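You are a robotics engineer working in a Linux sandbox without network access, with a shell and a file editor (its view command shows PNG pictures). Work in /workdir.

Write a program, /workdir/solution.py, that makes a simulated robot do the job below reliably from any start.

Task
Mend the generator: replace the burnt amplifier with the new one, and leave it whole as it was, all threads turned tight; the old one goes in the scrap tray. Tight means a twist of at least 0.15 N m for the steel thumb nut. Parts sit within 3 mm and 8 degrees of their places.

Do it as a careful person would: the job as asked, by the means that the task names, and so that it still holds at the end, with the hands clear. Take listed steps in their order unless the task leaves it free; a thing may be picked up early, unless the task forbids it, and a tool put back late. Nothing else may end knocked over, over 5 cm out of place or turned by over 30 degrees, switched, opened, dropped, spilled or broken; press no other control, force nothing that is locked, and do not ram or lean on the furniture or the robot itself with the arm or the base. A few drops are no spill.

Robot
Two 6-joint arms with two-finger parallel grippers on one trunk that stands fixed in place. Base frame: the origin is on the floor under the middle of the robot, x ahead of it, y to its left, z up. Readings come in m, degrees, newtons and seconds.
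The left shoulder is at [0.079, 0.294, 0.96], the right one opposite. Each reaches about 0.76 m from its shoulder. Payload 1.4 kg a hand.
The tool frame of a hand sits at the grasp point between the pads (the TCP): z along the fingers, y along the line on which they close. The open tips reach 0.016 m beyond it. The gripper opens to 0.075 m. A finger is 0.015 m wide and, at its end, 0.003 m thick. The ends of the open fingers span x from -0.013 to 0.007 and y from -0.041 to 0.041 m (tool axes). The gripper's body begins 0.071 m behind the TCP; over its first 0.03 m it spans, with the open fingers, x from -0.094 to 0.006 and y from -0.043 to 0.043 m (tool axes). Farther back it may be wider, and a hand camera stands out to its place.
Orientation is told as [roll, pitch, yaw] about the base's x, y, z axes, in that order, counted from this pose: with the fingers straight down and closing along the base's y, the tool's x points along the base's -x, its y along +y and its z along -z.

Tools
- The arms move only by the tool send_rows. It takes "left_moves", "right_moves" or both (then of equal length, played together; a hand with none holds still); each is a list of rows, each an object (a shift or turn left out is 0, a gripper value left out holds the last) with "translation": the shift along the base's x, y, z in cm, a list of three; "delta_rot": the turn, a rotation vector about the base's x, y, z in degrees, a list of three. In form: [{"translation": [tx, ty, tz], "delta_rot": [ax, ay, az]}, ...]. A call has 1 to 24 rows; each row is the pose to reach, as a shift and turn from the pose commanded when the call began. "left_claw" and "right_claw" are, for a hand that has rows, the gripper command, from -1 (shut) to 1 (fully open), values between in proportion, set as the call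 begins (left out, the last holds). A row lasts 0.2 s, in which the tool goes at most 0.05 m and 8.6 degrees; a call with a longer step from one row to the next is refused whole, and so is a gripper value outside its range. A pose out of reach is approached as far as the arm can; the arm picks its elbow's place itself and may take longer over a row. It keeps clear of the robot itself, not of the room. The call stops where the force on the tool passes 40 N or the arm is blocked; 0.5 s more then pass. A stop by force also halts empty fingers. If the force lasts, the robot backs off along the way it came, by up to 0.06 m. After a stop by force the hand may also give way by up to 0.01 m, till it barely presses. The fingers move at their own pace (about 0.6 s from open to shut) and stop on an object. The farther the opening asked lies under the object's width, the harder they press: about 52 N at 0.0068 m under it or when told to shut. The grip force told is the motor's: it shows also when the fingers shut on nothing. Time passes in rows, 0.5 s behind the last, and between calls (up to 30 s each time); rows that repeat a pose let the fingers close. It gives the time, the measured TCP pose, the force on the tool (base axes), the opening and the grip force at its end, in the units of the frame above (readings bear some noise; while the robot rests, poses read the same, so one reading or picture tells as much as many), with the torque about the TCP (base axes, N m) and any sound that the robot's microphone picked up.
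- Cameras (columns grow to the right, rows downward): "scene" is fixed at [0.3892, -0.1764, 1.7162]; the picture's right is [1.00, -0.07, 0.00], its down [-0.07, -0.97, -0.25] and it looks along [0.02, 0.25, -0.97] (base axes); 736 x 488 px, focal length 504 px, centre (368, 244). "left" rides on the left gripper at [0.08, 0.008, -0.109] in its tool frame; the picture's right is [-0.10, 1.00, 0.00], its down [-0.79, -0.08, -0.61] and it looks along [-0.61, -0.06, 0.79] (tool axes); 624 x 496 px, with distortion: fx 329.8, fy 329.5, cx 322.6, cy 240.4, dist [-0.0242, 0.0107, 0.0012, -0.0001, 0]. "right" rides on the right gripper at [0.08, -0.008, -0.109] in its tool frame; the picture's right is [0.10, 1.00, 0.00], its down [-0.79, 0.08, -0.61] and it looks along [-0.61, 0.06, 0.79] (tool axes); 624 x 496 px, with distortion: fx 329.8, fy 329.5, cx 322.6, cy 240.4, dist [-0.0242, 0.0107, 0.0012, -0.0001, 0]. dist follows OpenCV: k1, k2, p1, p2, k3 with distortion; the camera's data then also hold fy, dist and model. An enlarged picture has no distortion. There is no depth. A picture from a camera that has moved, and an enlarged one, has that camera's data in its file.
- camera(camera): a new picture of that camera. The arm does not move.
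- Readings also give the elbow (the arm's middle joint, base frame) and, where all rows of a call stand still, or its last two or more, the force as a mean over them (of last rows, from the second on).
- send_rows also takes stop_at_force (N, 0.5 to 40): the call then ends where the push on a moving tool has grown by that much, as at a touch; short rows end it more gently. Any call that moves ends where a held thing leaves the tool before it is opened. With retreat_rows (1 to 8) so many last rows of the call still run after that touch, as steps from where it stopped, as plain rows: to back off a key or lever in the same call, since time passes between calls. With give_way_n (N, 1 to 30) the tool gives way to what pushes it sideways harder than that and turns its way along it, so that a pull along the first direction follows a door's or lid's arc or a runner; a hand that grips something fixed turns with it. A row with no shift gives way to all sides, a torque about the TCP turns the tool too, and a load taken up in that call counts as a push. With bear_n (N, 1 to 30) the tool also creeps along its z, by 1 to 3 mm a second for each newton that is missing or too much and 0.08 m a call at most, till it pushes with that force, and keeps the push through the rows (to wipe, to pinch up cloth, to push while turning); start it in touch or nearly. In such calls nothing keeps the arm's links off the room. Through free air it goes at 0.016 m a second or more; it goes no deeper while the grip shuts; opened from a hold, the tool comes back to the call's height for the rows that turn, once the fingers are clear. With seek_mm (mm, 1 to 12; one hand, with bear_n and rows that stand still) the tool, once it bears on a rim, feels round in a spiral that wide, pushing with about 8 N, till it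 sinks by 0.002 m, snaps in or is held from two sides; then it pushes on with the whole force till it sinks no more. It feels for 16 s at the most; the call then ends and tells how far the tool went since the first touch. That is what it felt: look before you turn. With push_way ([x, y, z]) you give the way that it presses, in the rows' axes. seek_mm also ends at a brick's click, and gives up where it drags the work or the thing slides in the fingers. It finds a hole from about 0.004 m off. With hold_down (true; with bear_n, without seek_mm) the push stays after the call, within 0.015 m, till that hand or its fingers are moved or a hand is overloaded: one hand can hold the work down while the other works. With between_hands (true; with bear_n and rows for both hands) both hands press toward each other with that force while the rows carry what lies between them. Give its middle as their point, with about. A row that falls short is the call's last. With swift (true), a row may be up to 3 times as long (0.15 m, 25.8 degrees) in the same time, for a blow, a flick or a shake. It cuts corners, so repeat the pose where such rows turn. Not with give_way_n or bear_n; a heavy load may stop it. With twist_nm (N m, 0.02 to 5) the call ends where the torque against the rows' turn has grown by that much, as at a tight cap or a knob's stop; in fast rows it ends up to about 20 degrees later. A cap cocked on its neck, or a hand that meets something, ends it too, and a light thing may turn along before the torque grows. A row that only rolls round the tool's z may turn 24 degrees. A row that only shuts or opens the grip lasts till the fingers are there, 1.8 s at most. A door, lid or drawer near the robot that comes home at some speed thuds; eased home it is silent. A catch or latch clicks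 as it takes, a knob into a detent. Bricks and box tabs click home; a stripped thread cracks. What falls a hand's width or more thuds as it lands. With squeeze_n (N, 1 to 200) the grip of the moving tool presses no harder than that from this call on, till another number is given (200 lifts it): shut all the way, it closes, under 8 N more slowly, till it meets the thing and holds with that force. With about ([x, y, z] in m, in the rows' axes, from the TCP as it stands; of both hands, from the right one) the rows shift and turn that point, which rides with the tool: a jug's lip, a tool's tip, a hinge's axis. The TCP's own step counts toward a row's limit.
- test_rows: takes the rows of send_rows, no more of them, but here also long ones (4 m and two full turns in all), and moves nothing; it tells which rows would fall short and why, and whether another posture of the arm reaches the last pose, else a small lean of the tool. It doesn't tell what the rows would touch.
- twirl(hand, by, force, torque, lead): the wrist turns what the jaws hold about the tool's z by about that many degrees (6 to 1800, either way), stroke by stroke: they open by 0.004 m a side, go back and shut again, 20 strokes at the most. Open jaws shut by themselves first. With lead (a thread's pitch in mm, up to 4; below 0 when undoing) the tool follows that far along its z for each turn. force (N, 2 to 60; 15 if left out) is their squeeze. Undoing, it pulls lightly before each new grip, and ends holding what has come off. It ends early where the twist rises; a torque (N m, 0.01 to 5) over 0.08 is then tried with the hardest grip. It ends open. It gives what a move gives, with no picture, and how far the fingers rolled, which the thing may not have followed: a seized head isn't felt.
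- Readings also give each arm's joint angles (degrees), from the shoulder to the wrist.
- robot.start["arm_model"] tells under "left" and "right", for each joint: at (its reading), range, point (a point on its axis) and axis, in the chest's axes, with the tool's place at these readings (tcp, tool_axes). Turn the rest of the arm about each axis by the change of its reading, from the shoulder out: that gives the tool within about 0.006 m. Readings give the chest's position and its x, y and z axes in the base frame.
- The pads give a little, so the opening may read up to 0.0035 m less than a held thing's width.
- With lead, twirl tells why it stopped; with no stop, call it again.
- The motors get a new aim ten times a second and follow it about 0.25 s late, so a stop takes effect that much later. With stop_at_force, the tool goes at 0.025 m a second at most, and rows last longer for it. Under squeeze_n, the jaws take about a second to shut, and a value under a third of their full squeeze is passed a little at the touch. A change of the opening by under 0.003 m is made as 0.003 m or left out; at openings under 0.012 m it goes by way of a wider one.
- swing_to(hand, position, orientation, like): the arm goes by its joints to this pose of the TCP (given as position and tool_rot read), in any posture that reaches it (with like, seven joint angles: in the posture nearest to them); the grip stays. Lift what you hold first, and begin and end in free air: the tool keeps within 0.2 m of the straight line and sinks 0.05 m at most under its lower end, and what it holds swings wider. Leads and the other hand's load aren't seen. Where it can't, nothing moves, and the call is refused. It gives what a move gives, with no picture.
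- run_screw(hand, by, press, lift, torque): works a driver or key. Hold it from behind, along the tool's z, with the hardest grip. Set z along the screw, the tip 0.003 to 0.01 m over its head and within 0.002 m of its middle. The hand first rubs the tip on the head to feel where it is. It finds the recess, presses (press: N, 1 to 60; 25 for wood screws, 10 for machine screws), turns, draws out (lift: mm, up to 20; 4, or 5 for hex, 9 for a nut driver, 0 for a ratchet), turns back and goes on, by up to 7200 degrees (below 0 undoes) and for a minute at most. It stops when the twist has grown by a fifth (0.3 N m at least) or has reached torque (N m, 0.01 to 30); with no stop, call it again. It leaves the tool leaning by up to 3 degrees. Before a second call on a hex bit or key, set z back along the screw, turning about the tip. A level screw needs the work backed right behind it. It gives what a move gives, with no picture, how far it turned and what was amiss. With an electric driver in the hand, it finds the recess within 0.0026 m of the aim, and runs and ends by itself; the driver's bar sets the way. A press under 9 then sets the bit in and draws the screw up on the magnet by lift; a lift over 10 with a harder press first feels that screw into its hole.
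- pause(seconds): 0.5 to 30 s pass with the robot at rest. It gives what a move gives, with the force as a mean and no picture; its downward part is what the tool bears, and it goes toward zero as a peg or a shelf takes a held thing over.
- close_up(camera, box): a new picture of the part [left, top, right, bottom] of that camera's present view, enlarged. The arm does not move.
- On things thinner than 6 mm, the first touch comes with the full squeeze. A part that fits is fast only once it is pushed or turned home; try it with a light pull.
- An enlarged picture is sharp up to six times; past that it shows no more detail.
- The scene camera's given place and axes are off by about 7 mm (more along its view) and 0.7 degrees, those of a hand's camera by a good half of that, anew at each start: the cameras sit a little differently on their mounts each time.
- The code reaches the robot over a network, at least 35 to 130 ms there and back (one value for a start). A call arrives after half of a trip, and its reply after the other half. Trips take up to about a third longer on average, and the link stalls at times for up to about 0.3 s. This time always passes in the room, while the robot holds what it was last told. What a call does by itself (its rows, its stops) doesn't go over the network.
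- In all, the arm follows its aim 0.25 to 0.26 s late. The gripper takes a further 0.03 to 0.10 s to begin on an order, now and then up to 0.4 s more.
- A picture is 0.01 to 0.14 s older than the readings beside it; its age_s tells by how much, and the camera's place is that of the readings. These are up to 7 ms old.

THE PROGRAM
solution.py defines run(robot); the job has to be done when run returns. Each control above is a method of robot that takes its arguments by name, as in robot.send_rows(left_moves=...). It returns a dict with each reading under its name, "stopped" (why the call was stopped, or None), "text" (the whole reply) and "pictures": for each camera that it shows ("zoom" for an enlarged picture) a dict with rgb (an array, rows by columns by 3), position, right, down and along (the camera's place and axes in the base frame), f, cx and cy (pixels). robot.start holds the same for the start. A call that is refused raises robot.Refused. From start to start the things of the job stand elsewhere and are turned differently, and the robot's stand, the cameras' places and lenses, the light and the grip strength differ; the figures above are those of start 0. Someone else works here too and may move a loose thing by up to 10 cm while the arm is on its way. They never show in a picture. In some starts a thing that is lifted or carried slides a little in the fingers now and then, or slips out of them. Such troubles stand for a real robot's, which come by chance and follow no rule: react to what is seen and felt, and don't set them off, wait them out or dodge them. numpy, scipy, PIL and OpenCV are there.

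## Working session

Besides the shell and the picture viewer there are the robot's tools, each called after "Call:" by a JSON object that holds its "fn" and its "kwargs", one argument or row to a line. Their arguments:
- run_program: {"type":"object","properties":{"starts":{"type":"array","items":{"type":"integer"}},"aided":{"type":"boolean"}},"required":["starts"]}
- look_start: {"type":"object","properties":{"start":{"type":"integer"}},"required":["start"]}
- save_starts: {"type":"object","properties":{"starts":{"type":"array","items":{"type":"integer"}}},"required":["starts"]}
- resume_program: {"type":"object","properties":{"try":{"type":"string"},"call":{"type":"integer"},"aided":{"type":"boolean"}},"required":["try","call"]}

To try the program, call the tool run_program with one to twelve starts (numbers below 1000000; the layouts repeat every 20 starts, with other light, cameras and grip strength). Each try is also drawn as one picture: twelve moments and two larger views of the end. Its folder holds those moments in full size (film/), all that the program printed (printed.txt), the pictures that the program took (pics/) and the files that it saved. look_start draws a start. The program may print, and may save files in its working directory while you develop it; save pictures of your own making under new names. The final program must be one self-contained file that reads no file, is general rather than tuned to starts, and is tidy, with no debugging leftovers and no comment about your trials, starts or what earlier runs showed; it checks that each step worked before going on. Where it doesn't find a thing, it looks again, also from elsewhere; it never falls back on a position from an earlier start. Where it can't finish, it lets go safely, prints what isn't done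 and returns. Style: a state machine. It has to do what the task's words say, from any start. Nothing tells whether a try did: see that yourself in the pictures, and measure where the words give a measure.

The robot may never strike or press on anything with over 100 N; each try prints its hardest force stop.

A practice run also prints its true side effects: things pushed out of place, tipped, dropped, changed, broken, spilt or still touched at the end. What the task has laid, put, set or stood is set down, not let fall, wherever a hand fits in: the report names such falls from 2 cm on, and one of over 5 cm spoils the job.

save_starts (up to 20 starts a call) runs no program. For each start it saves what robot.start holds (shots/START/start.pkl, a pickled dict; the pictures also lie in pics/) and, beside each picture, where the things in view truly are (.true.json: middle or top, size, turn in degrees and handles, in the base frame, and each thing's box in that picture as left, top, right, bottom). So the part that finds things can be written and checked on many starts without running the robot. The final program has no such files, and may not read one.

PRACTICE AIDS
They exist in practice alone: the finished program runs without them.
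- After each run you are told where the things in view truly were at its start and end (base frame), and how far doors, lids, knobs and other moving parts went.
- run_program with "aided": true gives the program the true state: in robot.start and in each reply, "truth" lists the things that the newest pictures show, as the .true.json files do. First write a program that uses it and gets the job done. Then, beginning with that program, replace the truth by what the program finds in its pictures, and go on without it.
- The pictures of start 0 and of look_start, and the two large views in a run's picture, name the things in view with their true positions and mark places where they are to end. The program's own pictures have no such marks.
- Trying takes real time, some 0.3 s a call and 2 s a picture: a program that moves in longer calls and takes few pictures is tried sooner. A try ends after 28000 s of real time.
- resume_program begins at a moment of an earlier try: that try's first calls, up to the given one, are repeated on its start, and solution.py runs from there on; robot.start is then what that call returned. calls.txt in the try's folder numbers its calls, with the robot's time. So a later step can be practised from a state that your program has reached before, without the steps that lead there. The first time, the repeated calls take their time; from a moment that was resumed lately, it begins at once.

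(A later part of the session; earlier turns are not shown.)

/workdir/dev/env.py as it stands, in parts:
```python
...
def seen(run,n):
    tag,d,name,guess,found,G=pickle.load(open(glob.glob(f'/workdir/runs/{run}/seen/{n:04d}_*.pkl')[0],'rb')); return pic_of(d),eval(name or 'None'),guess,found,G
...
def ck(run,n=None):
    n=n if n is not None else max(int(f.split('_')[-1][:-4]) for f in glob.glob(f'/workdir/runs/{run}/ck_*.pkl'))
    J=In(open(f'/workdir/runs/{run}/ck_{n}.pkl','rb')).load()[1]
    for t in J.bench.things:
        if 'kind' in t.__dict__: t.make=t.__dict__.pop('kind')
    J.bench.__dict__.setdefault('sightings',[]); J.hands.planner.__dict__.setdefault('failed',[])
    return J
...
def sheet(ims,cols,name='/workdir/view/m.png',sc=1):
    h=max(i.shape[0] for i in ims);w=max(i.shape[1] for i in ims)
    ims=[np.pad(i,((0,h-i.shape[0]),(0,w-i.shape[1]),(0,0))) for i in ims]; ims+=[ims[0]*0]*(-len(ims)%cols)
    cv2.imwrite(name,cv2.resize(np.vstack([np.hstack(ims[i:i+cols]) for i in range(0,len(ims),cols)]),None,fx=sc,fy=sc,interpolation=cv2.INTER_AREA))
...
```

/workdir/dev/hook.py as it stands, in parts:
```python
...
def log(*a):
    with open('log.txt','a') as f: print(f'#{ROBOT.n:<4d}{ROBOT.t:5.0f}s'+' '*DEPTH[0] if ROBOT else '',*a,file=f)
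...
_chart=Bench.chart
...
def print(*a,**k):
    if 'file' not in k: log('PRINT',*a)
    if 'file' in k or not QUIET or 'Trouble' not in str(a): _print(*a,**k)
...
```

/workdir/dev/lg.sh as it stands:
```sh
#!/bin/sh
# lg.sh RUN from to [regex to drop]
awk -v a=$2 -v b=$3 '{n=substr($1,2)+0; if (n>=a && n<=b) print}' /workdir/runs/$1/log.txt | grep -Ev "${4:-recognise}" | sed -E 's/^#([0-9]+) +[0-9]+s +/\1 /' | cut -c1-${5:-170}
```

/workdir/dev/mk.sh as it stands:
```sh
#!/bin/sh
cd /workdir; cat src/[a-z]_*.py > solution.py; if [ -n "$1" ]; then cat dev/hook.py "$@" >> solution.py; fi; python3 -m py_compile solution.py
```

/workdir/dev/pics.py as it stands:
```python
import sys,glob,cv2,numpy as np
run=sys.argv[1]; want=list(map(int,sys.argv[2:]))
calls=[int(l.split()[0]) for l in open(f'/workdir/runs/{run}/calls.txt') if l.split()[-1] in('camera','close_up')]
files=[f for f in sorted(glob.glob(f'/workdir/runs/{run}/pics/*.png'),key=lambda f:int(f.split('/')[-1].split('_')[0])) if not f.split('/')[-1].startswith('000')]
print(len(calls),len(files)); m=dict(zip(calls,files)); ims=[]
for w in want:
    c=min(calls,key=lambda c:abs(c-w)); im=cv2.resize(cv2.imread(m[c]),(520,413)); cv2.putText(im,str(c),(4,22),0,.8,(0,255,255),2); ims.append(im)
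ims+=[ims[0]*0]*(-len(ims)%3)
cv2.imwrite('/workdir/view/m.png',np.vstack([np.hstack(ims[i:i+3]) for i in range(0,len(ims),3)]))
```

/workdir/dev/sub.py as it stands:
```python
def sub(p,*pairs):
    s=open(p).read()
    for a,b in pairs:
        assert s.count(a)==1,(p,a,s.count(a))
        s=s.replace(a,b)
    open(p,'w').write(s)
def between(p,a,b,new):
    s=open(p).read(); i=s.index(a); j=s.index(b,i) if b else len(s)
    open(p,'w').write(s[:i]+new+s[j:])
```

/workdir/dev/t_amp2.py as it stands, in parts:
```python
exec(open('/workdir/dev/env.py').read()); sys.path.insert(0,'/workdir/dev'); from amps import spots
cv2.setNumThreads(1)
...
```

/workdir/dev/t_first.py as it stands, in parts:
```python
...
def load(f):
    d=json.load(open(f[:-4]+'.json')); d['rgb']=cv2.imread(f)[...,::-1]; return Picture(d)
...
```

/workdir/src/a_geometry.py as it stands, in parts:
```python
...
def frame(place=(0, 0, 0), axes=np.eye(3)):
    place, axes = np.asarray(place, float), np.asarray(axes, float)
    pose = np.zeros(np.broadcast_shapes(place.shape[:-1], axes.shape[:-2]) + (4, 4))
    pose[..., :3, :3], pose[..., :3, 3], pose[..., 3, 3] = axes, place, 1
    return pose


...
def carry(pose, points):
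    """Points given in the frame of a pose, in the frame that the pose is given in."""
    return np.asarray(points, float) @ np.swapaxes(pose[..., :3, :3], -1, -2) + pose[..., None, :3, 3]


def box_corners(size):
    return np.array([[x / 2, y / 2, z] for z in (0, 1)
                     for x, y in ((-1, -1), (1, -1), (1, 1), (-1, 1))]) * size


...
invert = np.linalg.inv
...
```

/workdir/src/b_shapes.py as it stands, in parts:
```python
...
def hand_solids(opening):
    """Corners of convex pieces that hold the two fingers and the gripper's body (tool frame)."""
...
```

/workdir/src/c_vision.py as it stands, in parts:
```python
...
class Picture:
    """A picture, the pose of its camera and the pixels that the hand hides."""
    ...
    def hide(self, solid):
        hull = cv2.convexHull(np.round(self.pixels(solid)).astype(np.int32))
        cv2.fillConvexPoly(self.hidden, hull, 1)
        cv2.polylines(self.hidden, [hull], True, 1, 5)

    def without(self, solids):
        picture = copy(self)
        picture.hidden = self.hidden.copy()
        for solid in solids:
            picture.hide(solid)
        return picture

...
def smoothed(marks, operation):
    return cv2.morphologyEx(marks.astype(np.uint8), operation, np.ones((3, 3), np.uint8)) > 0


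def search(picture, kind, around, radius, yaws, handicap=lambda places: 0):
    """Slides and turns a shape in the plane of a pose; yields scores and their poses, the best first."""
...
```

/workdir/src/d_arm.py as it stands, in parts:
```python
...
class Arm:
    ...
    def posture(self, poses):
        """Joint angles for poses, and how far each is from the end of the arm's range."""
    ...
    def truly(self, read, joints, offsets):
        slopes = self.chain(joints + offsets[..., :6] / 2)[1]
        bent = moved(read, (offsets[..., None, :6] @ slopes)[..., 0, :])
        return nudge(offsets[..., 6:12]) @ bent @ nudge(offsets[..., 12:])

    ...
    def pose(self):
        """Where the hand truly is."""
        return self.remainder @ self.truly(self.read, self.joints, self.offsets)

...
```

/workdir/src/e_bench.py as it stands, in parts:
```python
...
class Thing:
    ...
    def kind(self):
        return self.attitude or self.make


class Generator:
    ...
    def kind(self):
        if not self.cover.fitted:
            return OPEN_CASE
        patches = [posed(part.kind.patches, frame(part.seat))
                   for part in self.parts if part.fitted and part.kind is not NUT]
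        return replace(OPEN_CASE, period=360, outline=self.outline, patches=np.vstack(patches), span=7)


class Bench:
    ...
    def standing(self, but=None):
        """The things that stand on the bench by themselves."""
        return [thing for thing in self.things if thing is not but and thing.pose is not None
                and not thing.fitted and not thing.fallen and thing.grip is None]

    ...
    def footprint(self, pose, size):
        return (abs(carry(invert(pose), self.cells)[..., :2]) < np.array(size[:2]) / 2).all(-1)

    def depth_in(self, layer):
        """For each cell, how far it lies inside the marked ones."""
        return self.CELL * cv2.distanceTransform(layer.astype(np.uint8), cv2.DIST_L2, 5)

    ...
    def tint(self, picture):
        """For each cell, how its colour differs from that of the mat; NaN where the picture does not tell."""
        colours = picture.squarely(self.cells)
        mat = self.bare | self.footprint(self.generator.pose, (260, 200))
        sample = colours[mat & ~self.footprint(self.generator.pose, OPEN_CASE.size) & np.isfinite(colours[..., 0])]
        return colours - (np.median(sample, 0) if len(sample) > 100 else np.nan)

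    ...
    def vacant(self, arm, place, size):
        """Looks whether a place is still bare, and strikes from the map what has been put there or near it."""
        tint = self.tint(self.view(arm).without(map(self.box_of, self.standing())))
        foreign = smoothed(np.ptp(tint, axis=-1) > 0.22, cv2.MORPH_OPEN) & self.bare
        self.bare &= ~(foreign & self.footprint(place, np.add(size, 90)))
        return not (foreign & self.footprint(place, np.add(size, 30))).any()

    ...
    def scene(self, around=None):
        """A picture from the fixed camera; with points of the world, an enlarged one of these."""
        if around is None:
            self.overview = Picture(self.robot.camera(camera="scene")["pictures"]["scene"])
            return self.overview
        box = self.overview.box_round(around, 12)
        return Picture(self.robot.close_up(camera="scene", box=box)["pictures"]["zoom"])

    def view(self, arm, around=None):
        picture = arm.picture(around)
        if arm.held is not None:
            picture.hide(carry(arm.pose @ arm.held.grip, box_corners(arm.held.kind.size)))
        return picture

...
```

View /workdir/view/m.png

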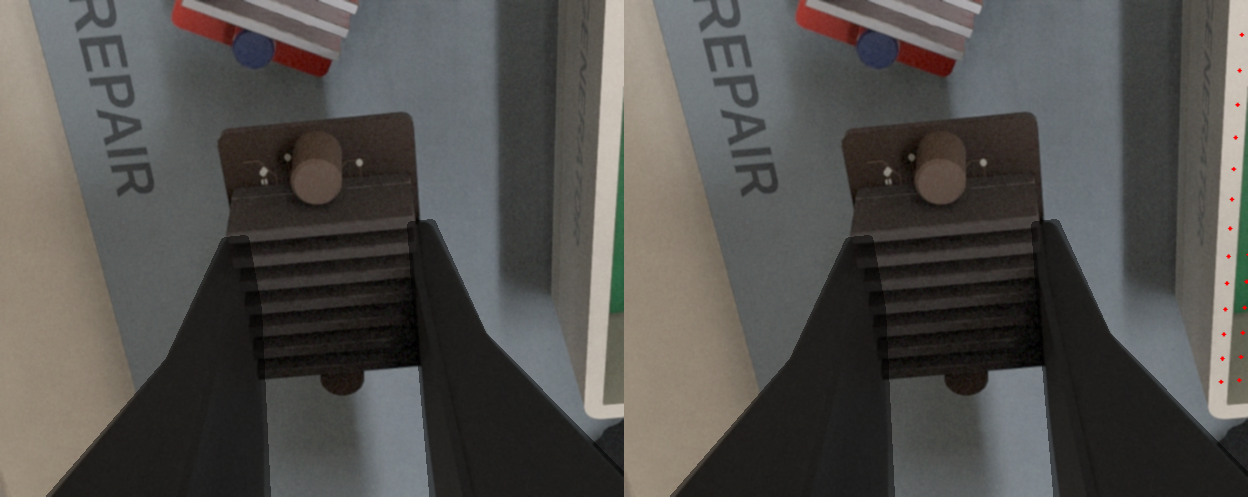

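```bash
cd /workdir && cat > dev/t1.py <<'EOF'
exec(open('/workdir/dev/env.py').read())
import json
run='056_start153'
calls=[int(l.split()[0]) for l in open(f'/workdir/runs/{run}/calls.txt') if l.split()[-1] in('camera','close_up')]
files=[f for f in sorted(glob.glob(f'/workdir/runs/{run}/pics/*.png'),key=lambda f:int(f.split('/')[-1].split('_')[0])) if not f.split('/')[-1].startswith('000')]
m=dict(zip(calls,files))
J=ck(run,217); b=J.bench; arm=b.arms[0]; b.bare=ck(run,198 if os.path.exists(f'/workdir/runs/{run}/ck_198.pkl') else 197).bench.bare
def whole(c):
    d=json.load(open(m[c].replace('.png','.json'))); d['rgb']=cv2.imread(m[c])[...,::-1]; p=Picture(d)
    read=p.pose@invert(Picture.nominal); hand=arm.remainder@arm.truly(read,arm.posture(read)[0],arm.offsets); p.pose=hand@arm.mount
    for s in hand_solids(23): p.hide(carry(hand,s))
    p.hide(carry(hand@b.burnt.grip,box_corners(b.burnt.kind.size)))
    return p,hand
a0=ck(run,0).bench.arms[0]; Picture.nominal=a0.mount
p,hand=whole(214)
t=b.tint(p.without(map(b.box_of,b.standing()))); q=np.ptp(t,axis=-1)
place=b.generator.pose@frame((29,-96,0))
im=np.nan_to_num(np.clip(np.stack([q*255]*3,-1),0,255),nan=60).astype(np.uint8)
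im[...,0][b.footprint(place,(40,26))]=200; im[...,2][~b.bare]=120
im2=np.nan_to_num(np.clip(128+t[...,::-1]*90,0,255),nan=0).astype(np.uint8)
sl=np.s_[90:190,80:180]
sheet([cv2.resize(x[sl][::-1],None,fx=7,fy=7,interpolation=0) for x in (im,im2)],2)
near=b.footprint(place,(100,86))&b.bare
print(np.sort(q[near&np.isfinite(q)])[::-1][:50].round(2).tolist())
EOF
ls runs/056_start153/ck_*; python3 dev/t1.py; grep -n "new amplifier" runs/056_start153/log.txt | cut -c1-160
```

```text
runs/056_start153/ck_0.pkl
runs/056_start153/ck_123.pkl
runs/056_start153/ck_179.pkl
runs/056_start153/ck_197.pkl
runs/056_start153/ck_217.pkl
runs/056_start153/ck_261.pkl
runs/056_start153/ck_29.pkl
runs/056_start153/ck_290.pkl
runs/056_start153/ck_312.pkl
runs/056_start153/ck_335.pkl
runs/056_start153/ck_387.pkl
runs/056_start153/ck_41.pkl
runs/056_start153/ck_414.pkl
runs/056_start153/ck_471.pkl
runs/056_start153/ck_496.pkl
runs/056_start153/ck_524.pkl
runs/056_start153/ck_550.pkl
runs/056_start153/ck_71.pkl
[1.4700000286102295, 1.25, 1.2100000381469727, 1.1699999570846558, 1.149999976158142, 1.1200000047683716, 1.0800000429153442, 1.0199999809265137, 1.0199999809265137, 1.0, 0.949999988079071, 0.9300000071525574, 0.8700000047683716, 0.8600000143051147, 0.6700000166893005, 0.6399999856948853, 0.6399999856948853, 0.5299999713897705, 0.4699999988079071, 0.44999998807907104, 0.44999998807907104, 0.41999998688697815, 0.38999998569488525, 0.38999998569488525, 0.3799999952316284, 0.3400000035762787, 0.27000001072883606, 0.25999999046325684, 0.25, 0.23999999463558197, 0.23999999463558197, 0.2199999988079071, 0.2199999988079071, 0.20999999344348907, 0.20999999344348907, 0.20999999344348907, 0.20999999344348907, 0.20999999344348907, 0.20000000298023224, 0.20000000298023224, 0.1899999976158142, 0.1899999976158142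, 0.1899999976158142, 0.1899999976158142, 0.1899999976158142, 0.18000000715255737, 0.18000000715255737, 0.18000000715255737, 0.18000000715255737, 0.18000000715255737]
12:#23     38s measure: new amplifier True m=0.89 s=1.00 G[ -82.2 -100.8    0.5   -0.2    0.1  -41.5] d[0.6 1.3 0.5]
109:#261   531s fit_part new amplifier
110:#261   531s  insert new amplifier
111:#261   531s   take new amplifier .
113:#262   545s    inspect L new amplifier
114:#265   549s     measure: new amplifier True m=0.92 s=1.00 G[-11.5 -94.5  -0.8   0.    0.1 -30.9] d[ 2.8  0.4 -0.8]
116:#267   554s    measure: new amplifier True m=0.98 s=1.00 G[-11.6 -92.7  -0.5  -0.    0.2 -30.6] d[1.2 1.4 0.3]
117:#269   558s    measure: new amplifier True m=0.97 s=1.00 G[-11.6 -92.8  -0.6  -0.1  -0.  -30.6] d[-0.1 -0.1 -0.1]
123:#290   589s  offset_of: new amplifier [-0.2  0.1  0.   0.2  0.3 -0.1] m=1.00 s=1.00 true 
```

View /workdir/view/m.png

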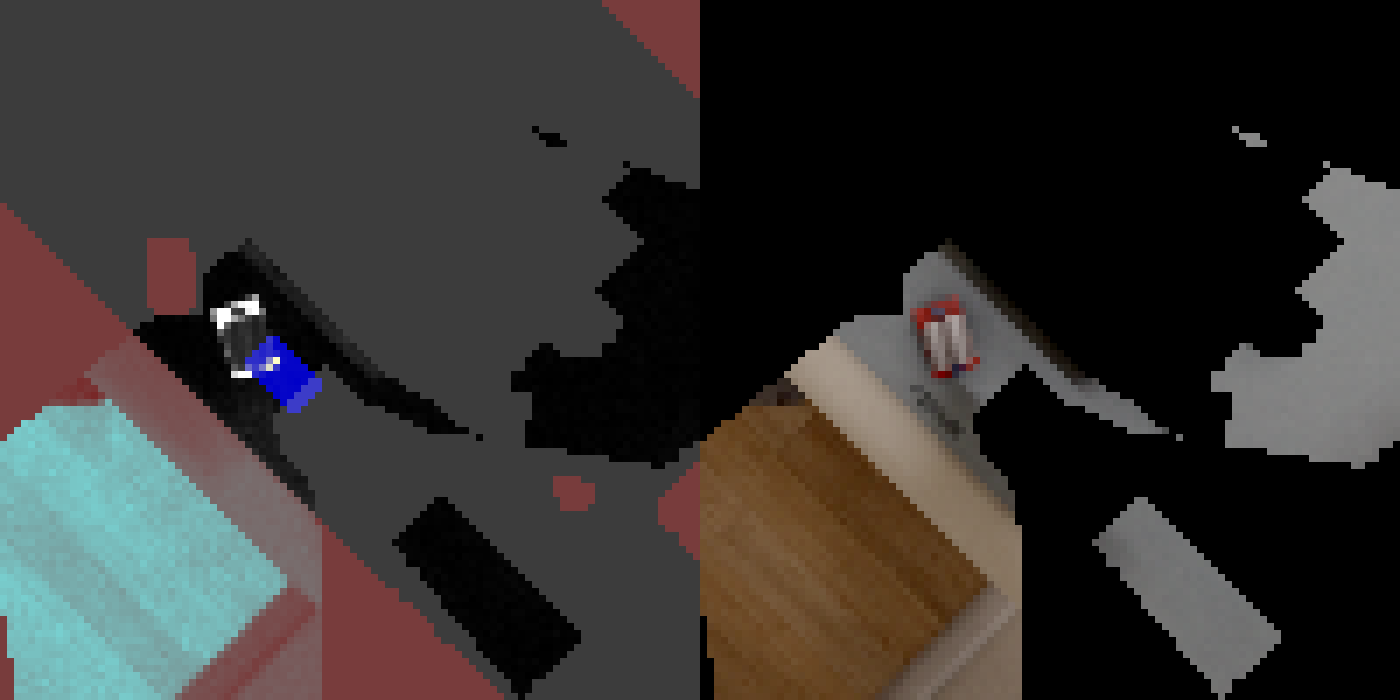

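```bash
cd /workdir && python3 - <<'EOF'
exec(open('dev/sub.py').read())
sub('src/e_bench.py',
('''        tint = self.tint(self.view(arm).without(map(self.box_of, self.standing())))
        foreign = smoothed(np.ptp(tint, axis=-1) > 0.22, cv2.MORPH_OPEN) & self.bare
''','''        colour = np.ptp(self.tint(self.view(arm).without(map(self.box_of, self.standing()))), axis=-1)
        foreign = (smoothed(colour > 0.22, cv2.MORPH_OPEN) | (colour > 0.7)) & self.bare
'''))
EOF
cat > dev/t1.py <<'EOF'
exec(open('/workdir/dev/env.py').read())
import re
# strong colour on bare cells, in the survey pictures with the final map of the survey
for run in sorted(glob.glob('/workdir/runs/056_*')):
    run=run.split('/')[-1]; L=open(f'/workdir/runs/{run}/log.txt').read()
    n=int(re.search(r'#(\d+) .*===== DRAW_NEAR',L)[1]); b=ck(run,n).bench; out=[]
    for f in sorted(glob.glob(f'/workdir/runs/{run}/seen/*_chart.pkl'))[-8:]:
        p=seen(run,int(f.split('/')[-1][:4]))[0]
        q=np.ptp(b.tint(p.without(map(b.box_of,b.standing()))),axis=-1); inner=b.depth_in(b.bare)>0
        out.append((int((smoothed(q>.22,cv2.MORPH_OPEN)&inner).sum()),int(((q>.7)&inner).sum())))
    print(run,out)
EOF
python3 dev/t1.py; grep -h "vacant" runs/05[056]_*/log.txt | cut -c1-100 | awk '{print $4,$NF}' | sort | uniq -c
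```

```text
056_start146 [(190, 0), (11, 0), (47, 0), (0, 0), (47, 0), (45, 0), (114, 0), (78, 0)]
056_start147 [(51, 4), (0, 0), (21, 0), (0, 0), (32, 0), (61, 0), (8, 0), (4, 0)]
056_start148 [(0, 0), (0, 0), (24, 0), (17, 0), (27, 0), (15, 0), (65, 0), (29, 0)]
056_start149 [(142, 23), (0, 0), (4, 0), (0, 0), (18, 0), (36, 0), (0, 9), (0, 0)]
056_start150 [(369, 93), (5, 0), (14, 0), (0, 0), (23, 0), (56, 0), (32, 0), (9, 0)]
056_start151 [(81, 9), (5, 0), (15, 0), (0, 0), (0, 0), (16, 0), (23, 0), (0, 0)]
056_start152 [(3, 1), (2, 0), (0, 0), (16, 0), (3, 0), (22, 0), (60, 0), (0, 0)]
056_start153 [(251, 23), (6, 0), (36, 0), (0, 0), (21, 0), (67, 0), (71, 0), (33, 0)]
056_start154 [(624, 108), (0, 0), (3, 0), (0, 0), (6, 0), (22, 0), (102, 0), (12, 0)]
056_start155 [(281, 47), (0, 0), (0, 0), (0, 0), (0, 0), (28, 0), (169, 0), (4, 0)]
056_start156 [(146, 108), (3, 0), (17, 0), (6, 0), (25, 0), (42, 0), (143, 0), (57, 0)]
056_start157 [(59, 32), (0, 0), (5, 0), (0, 0), (12, 0), (15, 0), (157, 1), (0, 0)]
      1 False 19
      1 False 23
      1 False 76
      4 True 1
      2 True 10
      1 True 19
      2 True 2
      2 True 3
      1 True 6
      1 True 7
      3 True 8
```

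```bash
cd /workdir && dev/mk.sh dev/z7.py
```

```text
(no output)
```

Call:
{"fn": "run_program", "kwargs": {
  "starts": [160,161,162,163,164,165,166,167],
  "aided": true
}}

```text
start 160: the program ran to its end; ended at 1595 s after 758 calls; force stops 0; side effects: none; picture: runs/057_start160/film.png
truly, at the start (base frame, m): generator cover middle [0.407, 0.088, 0.79], turned -45.0 degrees; amplifier middle [0.575, 0.026, 0.756], turned -145.0 degrees; steel thumb nut middle [0.385, 0.149, 0.792], turned -45.0 degrees; steel thumb nut middle [0.467, 0.067, 0.792], turned -45.0 degrees; ribbed knob middle [0.366, 0.09, 0.794], turned -45.0 degrees; ribbed knob middle [0.408, 0.047, 0.794], turned -45.0 degrees; scrap tray top [0.557, -0.109, 0.75], turned -154.0 degrees; generator case middle [0.407, 0.088, 0.771], turned -45.0 degrees; repair work board middle [0.421, 0.103, 0.747], turned -45.0 degrees; scrap tray middle [0.557, -0.109, 0.758], turned 26.0 degrees; generator leaflet middle [0.643, 0.302, 0.873], turned -52.0 degrees
truly, at the end (base frame, m): generator cover middle [0.413, 0.094, 0.79], turned -45.0 degrees; steel thumb nut middle [0.391, 0.155, 0.792], turned 35.0 degrees; steel thumb nut middle [0.473, 0.073, 0.792], turned -123.0 degrees; ribbed knob middle [0.371, 0.096, 0.794], turned 128.0 degrees; ribbed knob middle [0.414, 0.053, 0.794], turned -150.0 degrees; burnt amplifier middle [0.541, -0.113, 0.76], turned 116.0 degrees; scrap tray top [0.557, -0.109, 0.75], turned -154.0 degrees; folded club t-shirt middle [0.216, 0.574, 0.771], turned -45.0 degrees; folded club t-shirt middle [0.231, 0.579, 0.75], turned -46.0 degrees
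The generator is mended.

start 161: the program ran to its end; ended at 595 s after 266 calls; force stops 0; side effects: tg burnt is still touched; tg case is still touched; tg knob1 is still touched; picture: runs/057_start161/film.png
truly, at the start (base frame, m): generator cover middle [0.371, 0.124, 0.79], turned -45.0 degrees; amplifier middle [0.327, 0.243, 0.756], turned -16.0 degrees; steel thumb nut middle [0.35, 0.185, 0.792], turned -45.0 degrees; steel thumb nut middle [0.432, 0.103, 0.792], turned -45.0 degrees; ribbed knob middle [0.33, 0.125, 0.794], turned -45.0 degrees; ribbed knob middle [0.373, 0.083, 0.794], turned -45.0 degrees; scrap tray top [0.54, 0.059, 0.75], turned -150.0 degrees; generator case middle [0.371, 0.124, 0.771], turned -45.0 degrees; repair work board middle [0.385, 0.138, 0.747], turned -45.0 degrees; generator leaflet middle [0.53, 0.404, 0.873], turned -40.0 degrees; scrap tray middle [0.54, 0.059, 0.758], turned 30.0 degrees
truly, at the end (base frame, m): generator cover middle [0.457, 0.201, 0.754], turned -45.0 degrees; steel thumb nut middle [0.305, 0.308, 0.753], turned 85.0 degrees; steel thumb nut middle [0.416, -0.008, 0.753], turned -39.0 degrees; ribbed knob middle [0.268, 0.198, 0.754], turned -59.0 degrees; ribbed knob middle [0.255, 0.26, 0.754], turned 21.0 degrees; burnt amplifier middle [0.246, 0.323, 0.771], turned 103.0 degrees; scrap tray top [0.54, 0.059, 0.75], turned -150.0 degrees; repair work board middle [0.385, 0.138, 0.747], turned -45.0 degrees; generator case middle [0.371, 0.124, 0.771], turned -45.0 degrees; generator leaflet middle [0.53, 0.404, 0.873], turned -40.0 degrees; folded club t-shirt middle [0.196, 0.602, 0.771], turned -44.0 degrees; folded club t-shirt middle [0.199, 0.612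, 0.75], turned -46.0 degrees; scrap tray middle [0.54, 0.059, 0.758], turned 30.0 degrees
halted in SCRAP_AMPLIFIER

start 162: the program ran to its end; ended at 1494 s after 694 calls; force stops 0; side effects: none; picture: runs/057_start162/film.png
truly, at the start (base frame, m): generator cover middle [0.336, 0.088, 0.79], turned -45.0 degrees; amplifier middle [0.431, -0.111, 0.756], turned 12.0 degrees; steel thumb nut middle [0.315, 0.149, 0.792], turned -45.0 degrees; steel thumb nut middle [0.397, 0.067, 0.792], turned -45.0 degrees; ribbed knob middle [0.295, 0.09, 0.794], turned -45.0 degrees; ribbed knob middle [0.337, 0.047, 0.794], turned -45.0 degrees; scrap tray top [0.488, 0.024, 0.75], turned 19.0 degrees; generator case middle [0.336, 0.088, 0.771], turned -45.0 degrees; repair work board middle [0.35, 0.103, 0.747], turned -45.0 degrees; generator leaflet middle [0.487, 0.379, 0.873], turned -43.0 degrees; scrap tray middle [0.488, 0.024, 0.758], turned -161.0 degrees
truly, at the end (base frame, m): generator cover middle [0.338, 0.09, 0.79], turned -45.0 degrees; steel thumb nut middle [0.316, 0.15, 0.792], turned 101.0 degrees; steel thumb nut middle [0.398, 0.068, 0.792], turned 83.0 degrees; ribbed knob middle [0.296, 0.091, 0.794], turned 150.0 degrees; ribbed knob middle [0.338, 0.048, 0.794], turned 63.0 degrees; burnt amplifier middle [0.487, 0.022, 0.76], turned -130.0 degrees; scrap tray top [0.488, 0.024, 0.75], turned 20.0 degrees; generator leaflet middle [0.487, 0.379, 0.873], turned -43.0 degrees; generator case middle [0.337, 0.089, 0.771], turned -45.0 degrees; repair work board middle [0.35, 0.103, 0.747], turned -45.0 degrees
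The generator is mended.

start 163: the program ran to its end; ended at 1851 s after 845 calls; force stops 0; side effects: none; picture: runs/057_start163/film.png
truly, at the start (base frame, m): generator cover middle [0.477, 0.159, 0.79], turned -45.0 degrees; amplifier middle [0.472, 0.028, 0.756], turned 95.0 degrees; steel thumb nut middle [0.456, 0.22, 0.792], turned -45.0 degrees; steel thumb nut middle [0.538, 0.138, 0.792], turned -45.0 degrees; ribbed knob middle [0.436, 0.161, 0.794], turned -45.0 degrees; ribbed knob middle [0.479, 0.118, 0.794], turned -45.0 degrees; scrap tray top [0.686, 0.007, 0.75], turned 135.0 degrees; generator case middle [0.477, 0.159, 0.771], turned -45.0 degrees; repair work board middle [0.491, 0.173, 0.747], turned -45.0 degrees; generator leaflet middle [0.704, 0.376, 0.873], turned -40.0 degrees; folded club t-shirt middle [0.302, 0.638, 0.771], turned -44.0 degrees; folded club t-shirt middle [0.305, 0.647, 0.75], turned -46.0 degrees
truly, at the end (base frame, m): generator cover middle [0.478, 0.165, 0.79], turned -46.0 degrees; steel thumb nut middle [0.458, 0.227, 0.792], turned -44.0 degrees; steel thumb nut middle [0.539, 0.144, 0.792], turned 115.0 degrees; ribbed knob middle [0.437, 0.168, 0.794], turned -106.0 degrees; ribbed knob middle [0.479, 0.125, 0.794], turned -34.0 degrees; burnt amplifier middle [0.678, 0.008, 0.76], turned 160.0 degrees; scrap tray top [0.686, 0.007, 0.75], turned 135.0 degrees; folded club t-shirt middle [0.302, 0.638, 0.771], turned -44.0 degrees; folded club t-shirt middle [0.305, 0.647, 0.75], turned -46.0 degrees; generator case middle [0.478, 0.166, 0.771], turned -46.0 degrees; repair work board middle [0.491, 0.173, 0.747], turned -45.0 degrees
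The generator is mended.

start 164: the program ran to its end; ended at 1578 s after 734 calls; force stops 0; side effects: none; picture: runs/057_start164/film.png
truly, at the start (base frame, m): generator cover middle [0.477, 0.159, 0.79], turned -45.0 degrees; amplifier middle [0.482, 0.032, 0.756], turned 95.0 degrees; steel thumb nut middle [0.456, 0.22, 0.792], turned -45.0 degrees; steel thumb nut middle [0.538, 0.138, 0.792], turned -45.0 degrees; ribbed knob middle [0.436, 0.161, 0.794], turned -45.0 degrees; ribbed knob middle [0.479, 0.118, 0.794], turned -45.0 degrees; scrap tray top [0.611, 0.1, 0.75], turned -137.0 degrees; generator case middle [0.477, 0.159, 0.771], turned -45.0 degrees; repair work board middle [0.491, 0.173, 0.747], turned -45.0 degrees; scrap tray middle [0.611, 0.1, 0.758], turned 43.0 degrees; folded club t-shirt middle [0.302, 0.638, 0.771], turned -44.0 degrees
truly, at the end (base frame, m): generator cover middle [0.482, 0.163, 0.79], turned -45.0 degrees; steel thumb nut middle [0.462, 0.224, 0.792], turned 28.0 degrees; steel thumb nut middle [0.544, 0.141, 0.792], turned -95.0 degrees; ribbed knob middle [0.442, 0.164, 0.794], turned -139.0 degrees; ribbed knob middle [0.484, 0.122, 0.794], turned 35.0 degrees; burnt amplifier middle [0.6, 0.103, 0.76], turned -17.0 degrees; scrap tray top [0.611, 0.1, 0.75], turned -137.0 degrees; folded club t-shirt middle [0.302, 0.638, 0.771], turned -44.0 degrees; folded club t-shirt middle [0.305, 0.647, 0.75], turned -46.0 degrees
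The generator is mended.

start 165: the program ran to its end; ended at 2946 s after 1167 calls; force stops 0; side effects: none; picture: runs/057_start165/film.png
truly, at the start (base frame, m): generator cover middle [0.407, 0.018, 0.79], turned -45.0 degrees; amplifier middle [0.464, -0.147, 0.756], turned -36.0 degrees; steel thumb nut middle [0.385, 0.078, 0.792], turned -45.0 degrees; steel thumb nut middle [0.467, -0.004, 0.792], turned -45.0 degrees; ribbed knob middle [0.366, 0.019, 0.794], turned -45.0 degrees; ribbed knob middle [0.408, -0.023, 0.794], turned -45.0 degrees; scrap tray top [0.615, -0.134, 0.75], turned 135.0 degrees; generator case middle [0.407, 0.018, 0.771], turned -45.0 degrees; repair work board middle [0.421, 0.032, 0.747], turned -45.0 degrees; generator leaflet middle [0.619, 0.282, 0.873], turned -41.0 degrees; scrap tray middle [0.615, -0.134, 0.758], turned -45.0 degrees; folded club t-shirt middle [0.232, 0.496, 0.771], turned -44.0 degrees; folded club t-shirt middle [0.235, 0.506, 0.75], turned -46.0 degrees
truly, at the end (base frame, m): generator cover middle [0.415, 0.028, 0.79], turned -44.0 degrees; steel thumb nut middle [0.393, 0.087, 0.792], turned 178.0 degrees; steel thumb nut middle [0.527, 0.002, 0.759], turned -7.0 degrees; ribbed knob middle [0.374, 0.028, 0.794], turned -90.0 degrees; ribbed knob middle [0.417, -0.014, 0.794], turned -51.0 degrees; burnt amplifier middle [0.63, -0.13, 0.76], turned -165.0 degrees; scrap tray top [0.615, -0.134, 0.75], turned 135.0 degrees; folded club t-shirt middle [0.232, 0.496, 0.771], turned -44.0 degrees; folded club t-shirt middle [0.235, 0.506, 0.75], turned -46.0 degrees
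gave up right nut
The generator is mended.

start 166: the program ran to its end; ended at 1953 s after 819 calls; force stops 0; side effects: none; picture: runs/057_start166/film.png
truly, at the start (base frame, m): generator cover middle [0.477, 0.018, 0.79], turned -45.0 degrees; amplifier middle [0.474, -0.141, 0.756], turned -130.0 degrees; steel thumb nut middle [0.456, 0.078, 0.792], turned -45.0 degrees; steel thumb nut middle [0.538, -0.004, 0.792], turned -45.0 degrees; ribbed knob middle [0.436, 0.019, 0.794], turned -45.0 degrees; ribbed knob middle [0.479, -0.023, 0.794], turned -45.0 degrees; scrap tray top [0.615, -0.181, 0.75], turned -94.0 degrees; generator case middle [0.477, 0.018, 0.771], turned -45.0 degrees; repair work board middle [0.491, 0.032, 0.747], turned -45.0 degrees; generator leaflet middle [0.614, 0.296, 0.873], turned -44.0 degrees; folded club t-shirt middle [0.302, 0.496, 0.771], turned -44.0 degrees; folded club t-shirt middle [0.305, 0.506, 0.75], turned -46.0 degrees
truly, at the end (base frame, m): generator cover middle [0.484, 0.023, 0.79], turned -45.0 degrees; steel thumb nut middle [0.462, 0.084, 0.792], turned 57.0 degrees; steel thumb nut middle [0.544, 0.002, 0.792], turned -37.0 degrees; ribbed knob middle [0.443, 0.024, 0.794], turned -165.0 degrees; ribbed knob middle [0.485, -0.018, 0.794], turned 24.0 degrees; burnt amplifier middle [0.612, -0.181, 0.76], turned 177.0 degrees; scrap tray top [0.615, -0.181, 0.75], turned -94.0 degrees; folded club t-shirt middle [0.302, 0.496, 0.771], turned -44.0 degrees; folded club t-shirt middle [0.305, 0.506, 0.75], turned -46.0 degrees
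The generator is mended.

start 167: the program ran to its end; ended at 1359 s after 551 calls; force stops 0; side effects: tg cover is still touched; tg case is still touched; picture: runs/057_start167/film.png
truly, at the start (base frame, m): generator cover middle [0.371, 0.194, 0.79], turned -45.0 degrees; amplifier middle [0.523, 0.108, 0.756], turned 36.0 degrees; steel thumb nut middle [0.35, 0.255, 0.792], turned -45.0 degrees; steel thumb nut middle [0.432, 0.173, 0.792], turned -45.0 degrees; ribbed knob middle [0.33, 0.196, 0.794], turned -45.0 degrees; ribbed knob middle [0.373, 0.153, 0.794], turned -45.0 degrees; scrap tray top [0.58, 0.042, 0.75], turned 135.0 degrees; generator case middle [0.371, 0.194, 0.771], turned -45.0 degrees; repair work board middle [0.385, 0.209, 0.747], turned -45.0 degrees; generator leaflet middle [0.617, 0.428, 0.873], turned -48.0 degrees; scrap tray middle [0.58, 0.042, 0.758], turned -45.0 degrees; folded club t-shirt middle [0.196, 0.673, 0.771], turned -44.0 degrees; folded club t-shirt middle [0.199, 0.682, 0.75], turned -46.0 degrees
truly, at the end (base frame, m): generator cover middle [0.319, 0.335, 0.784], turned 45.0 degrees; amplifier middle [0.383, 0.206, 0.769], turned -45.0 degrees; steel thumb nut middle [0.295, 0.479, 0.753], turned 48.0 degrees; steel thumb nut middle [0.24, 0.389, 0.753], turned -101.0 degrees; ribbed knob middle [0.447, 0.098, 0.754], turned -23.0 degrees; ribbed knob middle [0.42, 0.28, 0.754], turned -72.0 degrees; burnt amplifier middle [0.566, 0.054, 0.76], turned -17.0 degrees; scrap tray top [0.58, 0.044, 0.75], turned 133.0 degrees; repair work board middle [0.385, 0.209, 0.747], turned -45.0 degrees; generator case middle [0.371, 0.195, 0.771], turned -45.0 degrees; generator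 leaflet middle [0.617, 0.428, 0.873], turned -48.0 degrees; folded club t-shirt middle [0.187, 0.681, 0.771], turned -46.0 degrees; folded club t-shirt middle [0.196, 0.686, 0.75], turned -47.0 degrees; scrap tray middle [0.58, 0.044, 0.758], turned -47.0 degrees
halted in FIT_COVER
```

```bash
cd /workdir && python3 dev/drops.py 057 . 330
```

```text
160 #120 left nut: <0+25/26 .95@-61,19,43> <0/0 .98> RESCUED
160 #201 right nut: <180/0 .87@83,72,1> tip0 <180/180 .75> tip84 <90/90 .92> tip77 <0/0 .92> RESCUED
160 #263 cover: <0+12/12 .95@-36,14,50> <0/0 .97> RESCUED
160 #298 burnt amplifier: <0/0 .81@-42,2,11> <0/0 .95> RESCUED
160 #380 new amplifier: <0/0 .78@154,92,0> <0/0 .86> RESCUED
160 #636 pitch knob: <180/180 .92@-14,80,2> tip84 <90/90 .91> tip70 <0/0 .99> RESCUED
160 #710 volume knob: <0/0 .97@145,-35,0> RESCUED
161 #41 pitch knob: <0/0 .99@-45,-34,39> <0/0 1.00> RESCUED
161 #71 volume knob: <0/0 .99@-55,-8,38> <0/0 .99> RESCUED
161 #199 right nut: <0/0 .94@43,24,40> <0/0 .99> RESCUED
161 #252 burnt amplifier: <180+43/137 .86@44,24,22> !way_of_burnt_amplifier !room_for_burnt_amplifi !room_for_burnt_amplifi !room_for_burnt_amplifi !room_for_burnt_amplifi
162 #40 pitch knob: <90/90 .92@-22,-41,39> tip77 <0/0 .99> RESCUED
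162 #72 volume knob: <0/0 .99@-49,-7,38> <0/0 1.00> RESCUED
162 #143 left nut: <0+26/26 .96@-51,31,43> <0/0 .94> RESCUED
162 #231 cover: <0+29/30 .82@-81,18,37> <0/0 .94> RESCUED
162 #265 burnt amplifier: <0+58/58 .72@105,49,20> <0/0 .90> RESCUED
162 #329 new amplifier: <0/0 .93@222,-82,1> <0/0 .79> RESCUED
162 #489 right nut: <180/180 .93@105,-20,2> tip84 x <90/90 .73> tip70 <0/0 .88> RESCUED
162 #633 other 'push the knobs on': the fingers did not get round the pitch knob.
163 #190 right nut: <90/90 .82@122,20,0> tip0 <90/90 .95> tip77 <0/0 1.00> RESCUED
163 #260 burnt amplifier: <90/95 .73@-23,-17,11> tip0 <90/95 .93> tip77 <0/0 .85> RESCUED
163 #340 new amplifier: <0/0 .77@150,-96,0> <0/0 .80> RESCUED
163 #403 cover: <0/0 .90@-132,56,1> <0/0 1.00> RESCUED
163 #454 left nut: <0/0 .97@-48,77,1> <0/0 .96> RESCUED
163 #671 pitch knob: <0/0 1.00@-9,49,38> <0/0 .99> RESCUED
163 #725 volume knob: <180+44/FALSE .87@173,-22,24> <180/180 .89> tip84 <90/90 .92> tip77 !left_arm_stopped <90/90 .99> tip77 <0/0 .99> RESCUED
164 #52 pitch knob: <90/90 .89@80,-103,5> <90/90 .89> tip0 <90/90 .85> tip77 <0/0 1.00> RESCUED
164 #100 volume knob: <0/0 .99@32,-11,38> <0/0 .97> RESCUED
164 #169 left nut: <0/0 .98@46,67,1> <0/0 .85> <0/0 .98> RESCUED
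164 #287 burnt amplifier: <0/0 .86@-11,13,12> <0/0 .97> RESCUED
164 #349 new amplifier: <0/0 .80@189,-66,1> <0/0 .99> RESCUED
164 #411 cover: <0/0 .95@-166,94,0> RESCUED
164 #536 right nut: <90/90 .74@29,66,1> tip0 <90/90 .82> tip84 <0/0 .98> RESCUED
165 #182 right nut: <90/90 .86@93,23,1> !get_at_right_nut x x x X X X <180+43/FALSE .76> <90/90 .98> x x X X <90/90 .83> x x x X X X <90/0 .92> x x <180+47/FALSE .73> !nut_has_been_moved <90/90 .98> x <0+68/FALSE .71> !nut_has_been_moved <90/90 .98> x x X X X X X X <90/90 .80> x x <180+45/FALSE .70> !nut_has_been_moved GIVEN
165 #624 burnt amplifier: <90/95 .86@39,15,11> tip0 <90/95 .86> tip77 <0/0 .90> RESCUED
165 #701 new amplifier: <0+60/180 .59@259,-104,21> <180/180 .69> tip77 <90/95 .80> tip77 !right_arm_stopped <180/180 .71> tip84 !right_arm_stopped x <180/180 .65> tip84 <90/95 .78> tip77 <0/0 .91> RESCUED
165 #850 cover: <0+29/30 .92@-105,0,26> <0/0 .99> RESCUED
165 #910 left nut: <0/0 1.00@112,3,2> RESCUED
165 #1015 pitch knob: <0/0 .97@12,78,0> RESCUED
165 #1055 volume knob: <180/180 .70@90,140,2> <180/180 .98> tip84 <90/90 .94> tip77 <180/180 .97> tip84 <90/90 .89> tip70 <0/0 .97> RESCUED
166 #125 left nut: <0/0 .94@45,67,2> <0/0 .92> RESCUED
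166 #223 cover: <0+30/31 .86@17,70,27> <0/0 .97> RESCUED
166 #262 burnt amplifier: <180/180 .86@166,75,0> tip84 <90/95 .79> tip0 <90/95 .91> tip77 <0/0 .81> RESCUED
166 #356 new amplifier: <180+43/151 .59@-11,-8,17> !amplifier_has_been_mov x <180+25/151 .91> tip84 <90/95 .81> tip77 <0/0 .89> RESCUED
166 #567 right nut: <180/180 .86@-107,56,1> tip84 <90/90 .95> tip70 <0/0 .97> RESCUED
166 #706 pitch knob: <0/0 .95@-91,-14,0> <0/0 .98> RESCUED
166 #770 volume knob: <0/0 .95@137,-14,0> RESCUED
167 #40 pitch knob: <0/0 .98@61,-19,38> <0/0 .98> RESCUED
167 #70 volume knob: <90/90 .93@98,54,1> tip77 <180/180 .88> tip77 <90/90 .82> tip77 <0/0 1.00> RESCUED
167 #174 left nut: <180/180 .98@-45,0,40> tip84 <90/90 .85> tip77 !left_arm_stopped <0/0 .94> RESCUED
167 #259 right nut: <180/180 .92@104,42,0> tip84 <90/90 .93> tip77 <0/0 .91> RESCUED
167 #323 burnt amplifier: <90/95 .84@179,108,1> <90/95 .83> tip84 <0/0 .91> RESCUED
167 #389 new amplifier: x x <90/95 .62@182,-2,2> tip84 !way_of_new_amplifier <90/95 .82> tip77 <0/0 .83> RESCUED
167 #539 cover: <0+32/32 .88@-95,24,28> !in_way_of_cover !no_room_for_cover !no_room_for_cover !no_room_for_cover !no_room_for_cover
```

```bash
cd /workdir && dev/lg.sh 057_start167 530 560 recognise 200; echo; dev/lg.sh 057_start161 248 270 recognise 200; ls runs/057_start167/ck_5* runs/057_start161/ck_2*; python3 dev/pics.py 057_start167 541 546 548 550
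```

```text
531 measure: cover True m=1.00 s=0.75 G[-146.7   24.7    0.7    0.2   -0.1   90.1] d[-1.1  0.3 -0.3]
534 measure: cover True m=1.00 s=0.70 G[-146.9   24.6    0.7    0.3   -0.    90.1] d[-0.2  0.1  0.1]
535 shut_on: hand[-160.1   23.9   22.8] y105 l0 F[-0.5 -0.3 -0.1] Mz0.05 op47.1
538 DROP cover G[-66  18 106]y105l5
538 PRINT Trouble in 'put the cover on': injected.
538 ===== FIT_COVER
539 free cover fallen True fitted False G[-51  19   0]y90l0
539 rescue cover
539 seek cover
542 SPOT cover 160 True 0 [-95.1  24.2  28. ] l32 TRUTH [([-91, 24, 35], 89, 32)]
542 taking: left yaw-90 lean35
542 take cover
542 taking: left yaw-90 lean35
542 taking: left yaw-90 lean35
544 measure: cover True m=0.93 s=0.82 G[-96.7  24.4  28.1 -24.8 -24.9  86.7] d[-1.   1.2  0.1]
546 shut_on: hand[-111.4   24.9   45.2] y-1 l3 F[-0.8  0.4  0. ] Mz0.02 op46.6
548 lay L G[-145   59    0]y90l0
550 regard: True m=1.00 s=0.60 grip[-16.   -0.1  16.3] tilt[33.   0.2] moved[-0.3  0.2  0.1 -0.2  0.1  0. ]
551 PRINT Trouble in 'put the cover on': something is in the way of the cover.
551 ===== FIT_COVER
551 PRINT Trouble in 'put the cover on': there is no room for the cover.
551 ===== FIT_COVER
551 PRINT Trouble in 'put the cover on': there is no room for the cover.
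551 ===== FIT_COVER
551 PRINT Trouble in 'put the cover on': there is no room for the cover.
551 ===== FIT_COVER
551 PRINT Trouble in 'put the cover on': there is no room for the cover.
551 PRINT halted in FIT_COVER

248 lay L G[172  76  11]y15l22
251 DROP burnt amplifier G[ 66  37 109]y0l2
251 PRINT Trouble in 'lay the burnt amplifier in the scrap tray': injected.
251 ===== SCRAP_AMPLIFIER
252 free burnt amplifier fallen True fitted False G[66 38  0]y0l0
252 rescue burnt amplifier
252 seek burnt amplifier
256 SPOT burnt amplifier 160 True 180 [44.1 24.2 21.8] l43 TRUTH [([35, 13, 30], 190, 137)]
256 take burnt amplifier
256 taking: left yaw-175 lean42
256 taking: left yaw-175 lean42
258 measure: burnt amplifier True m=0.58 s=1.00 G[  44.5   23.3   19.7   56.8   15.6 -157. ] d[-0.4 -0.9 -2.1]
261 shut_on: hand[37.4 20.4 46.6] y15 l2 F[-2.3  0.6  0.5] Mz-0.04 op24.8
263 lay L G[-235   50    0]y150l0
265 regard: True m=0.81 s=0.76 grip[-8.8  0.5 24.7] tilt[40.4 -1.1] moved[ 0.5 -0.1  1.5 -2.5 -1.8  0.8]
266 !! the left forearm leant on something, up to 7 N
266 PRINT Trouble in 'lay the burnt amplifier in the scrap tray': something is in the way of the burnt amplifier.
266 ===== SCRAP_AMPLIFIER
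266 PRINT Trouble in 'lay the burnt amplifier in the scrap tray': there is no room for the burnt amplifier.
266 ===== SCRAP_AMPLIFIER
266 PRINT Trouble in 'lay the burnt amplifier in the scrap tray': there is no room for the burnt amplifier.
266 ===== SCRAP_AMPLIFIER
266 PRINT Trouble in 'lay the burnt amplifier in the scrap tray': there is no room for the burnt amplifier.
266 ===== SCRAP_AMPLIFIER
266 PRINT Trouble in 'lay the burnt amplifier in the scrap tray': there is no room for the burnt amplifier.
266 PRINT halted in SCRAP_AMPLIFIER
runs/057_start161/ck_220.pkl
runs/057_start161/ck_237.pkl
runs/057_start161/ck_251.pkl
runs/057_start161/ck_266.pkl
runs/057_start161/ck_29.pkl
runs/057_start167/ck_524.pkl
runs/057_start167/ck_538.pkl
runs/057_start167/ck_551.pkl
216 216
```

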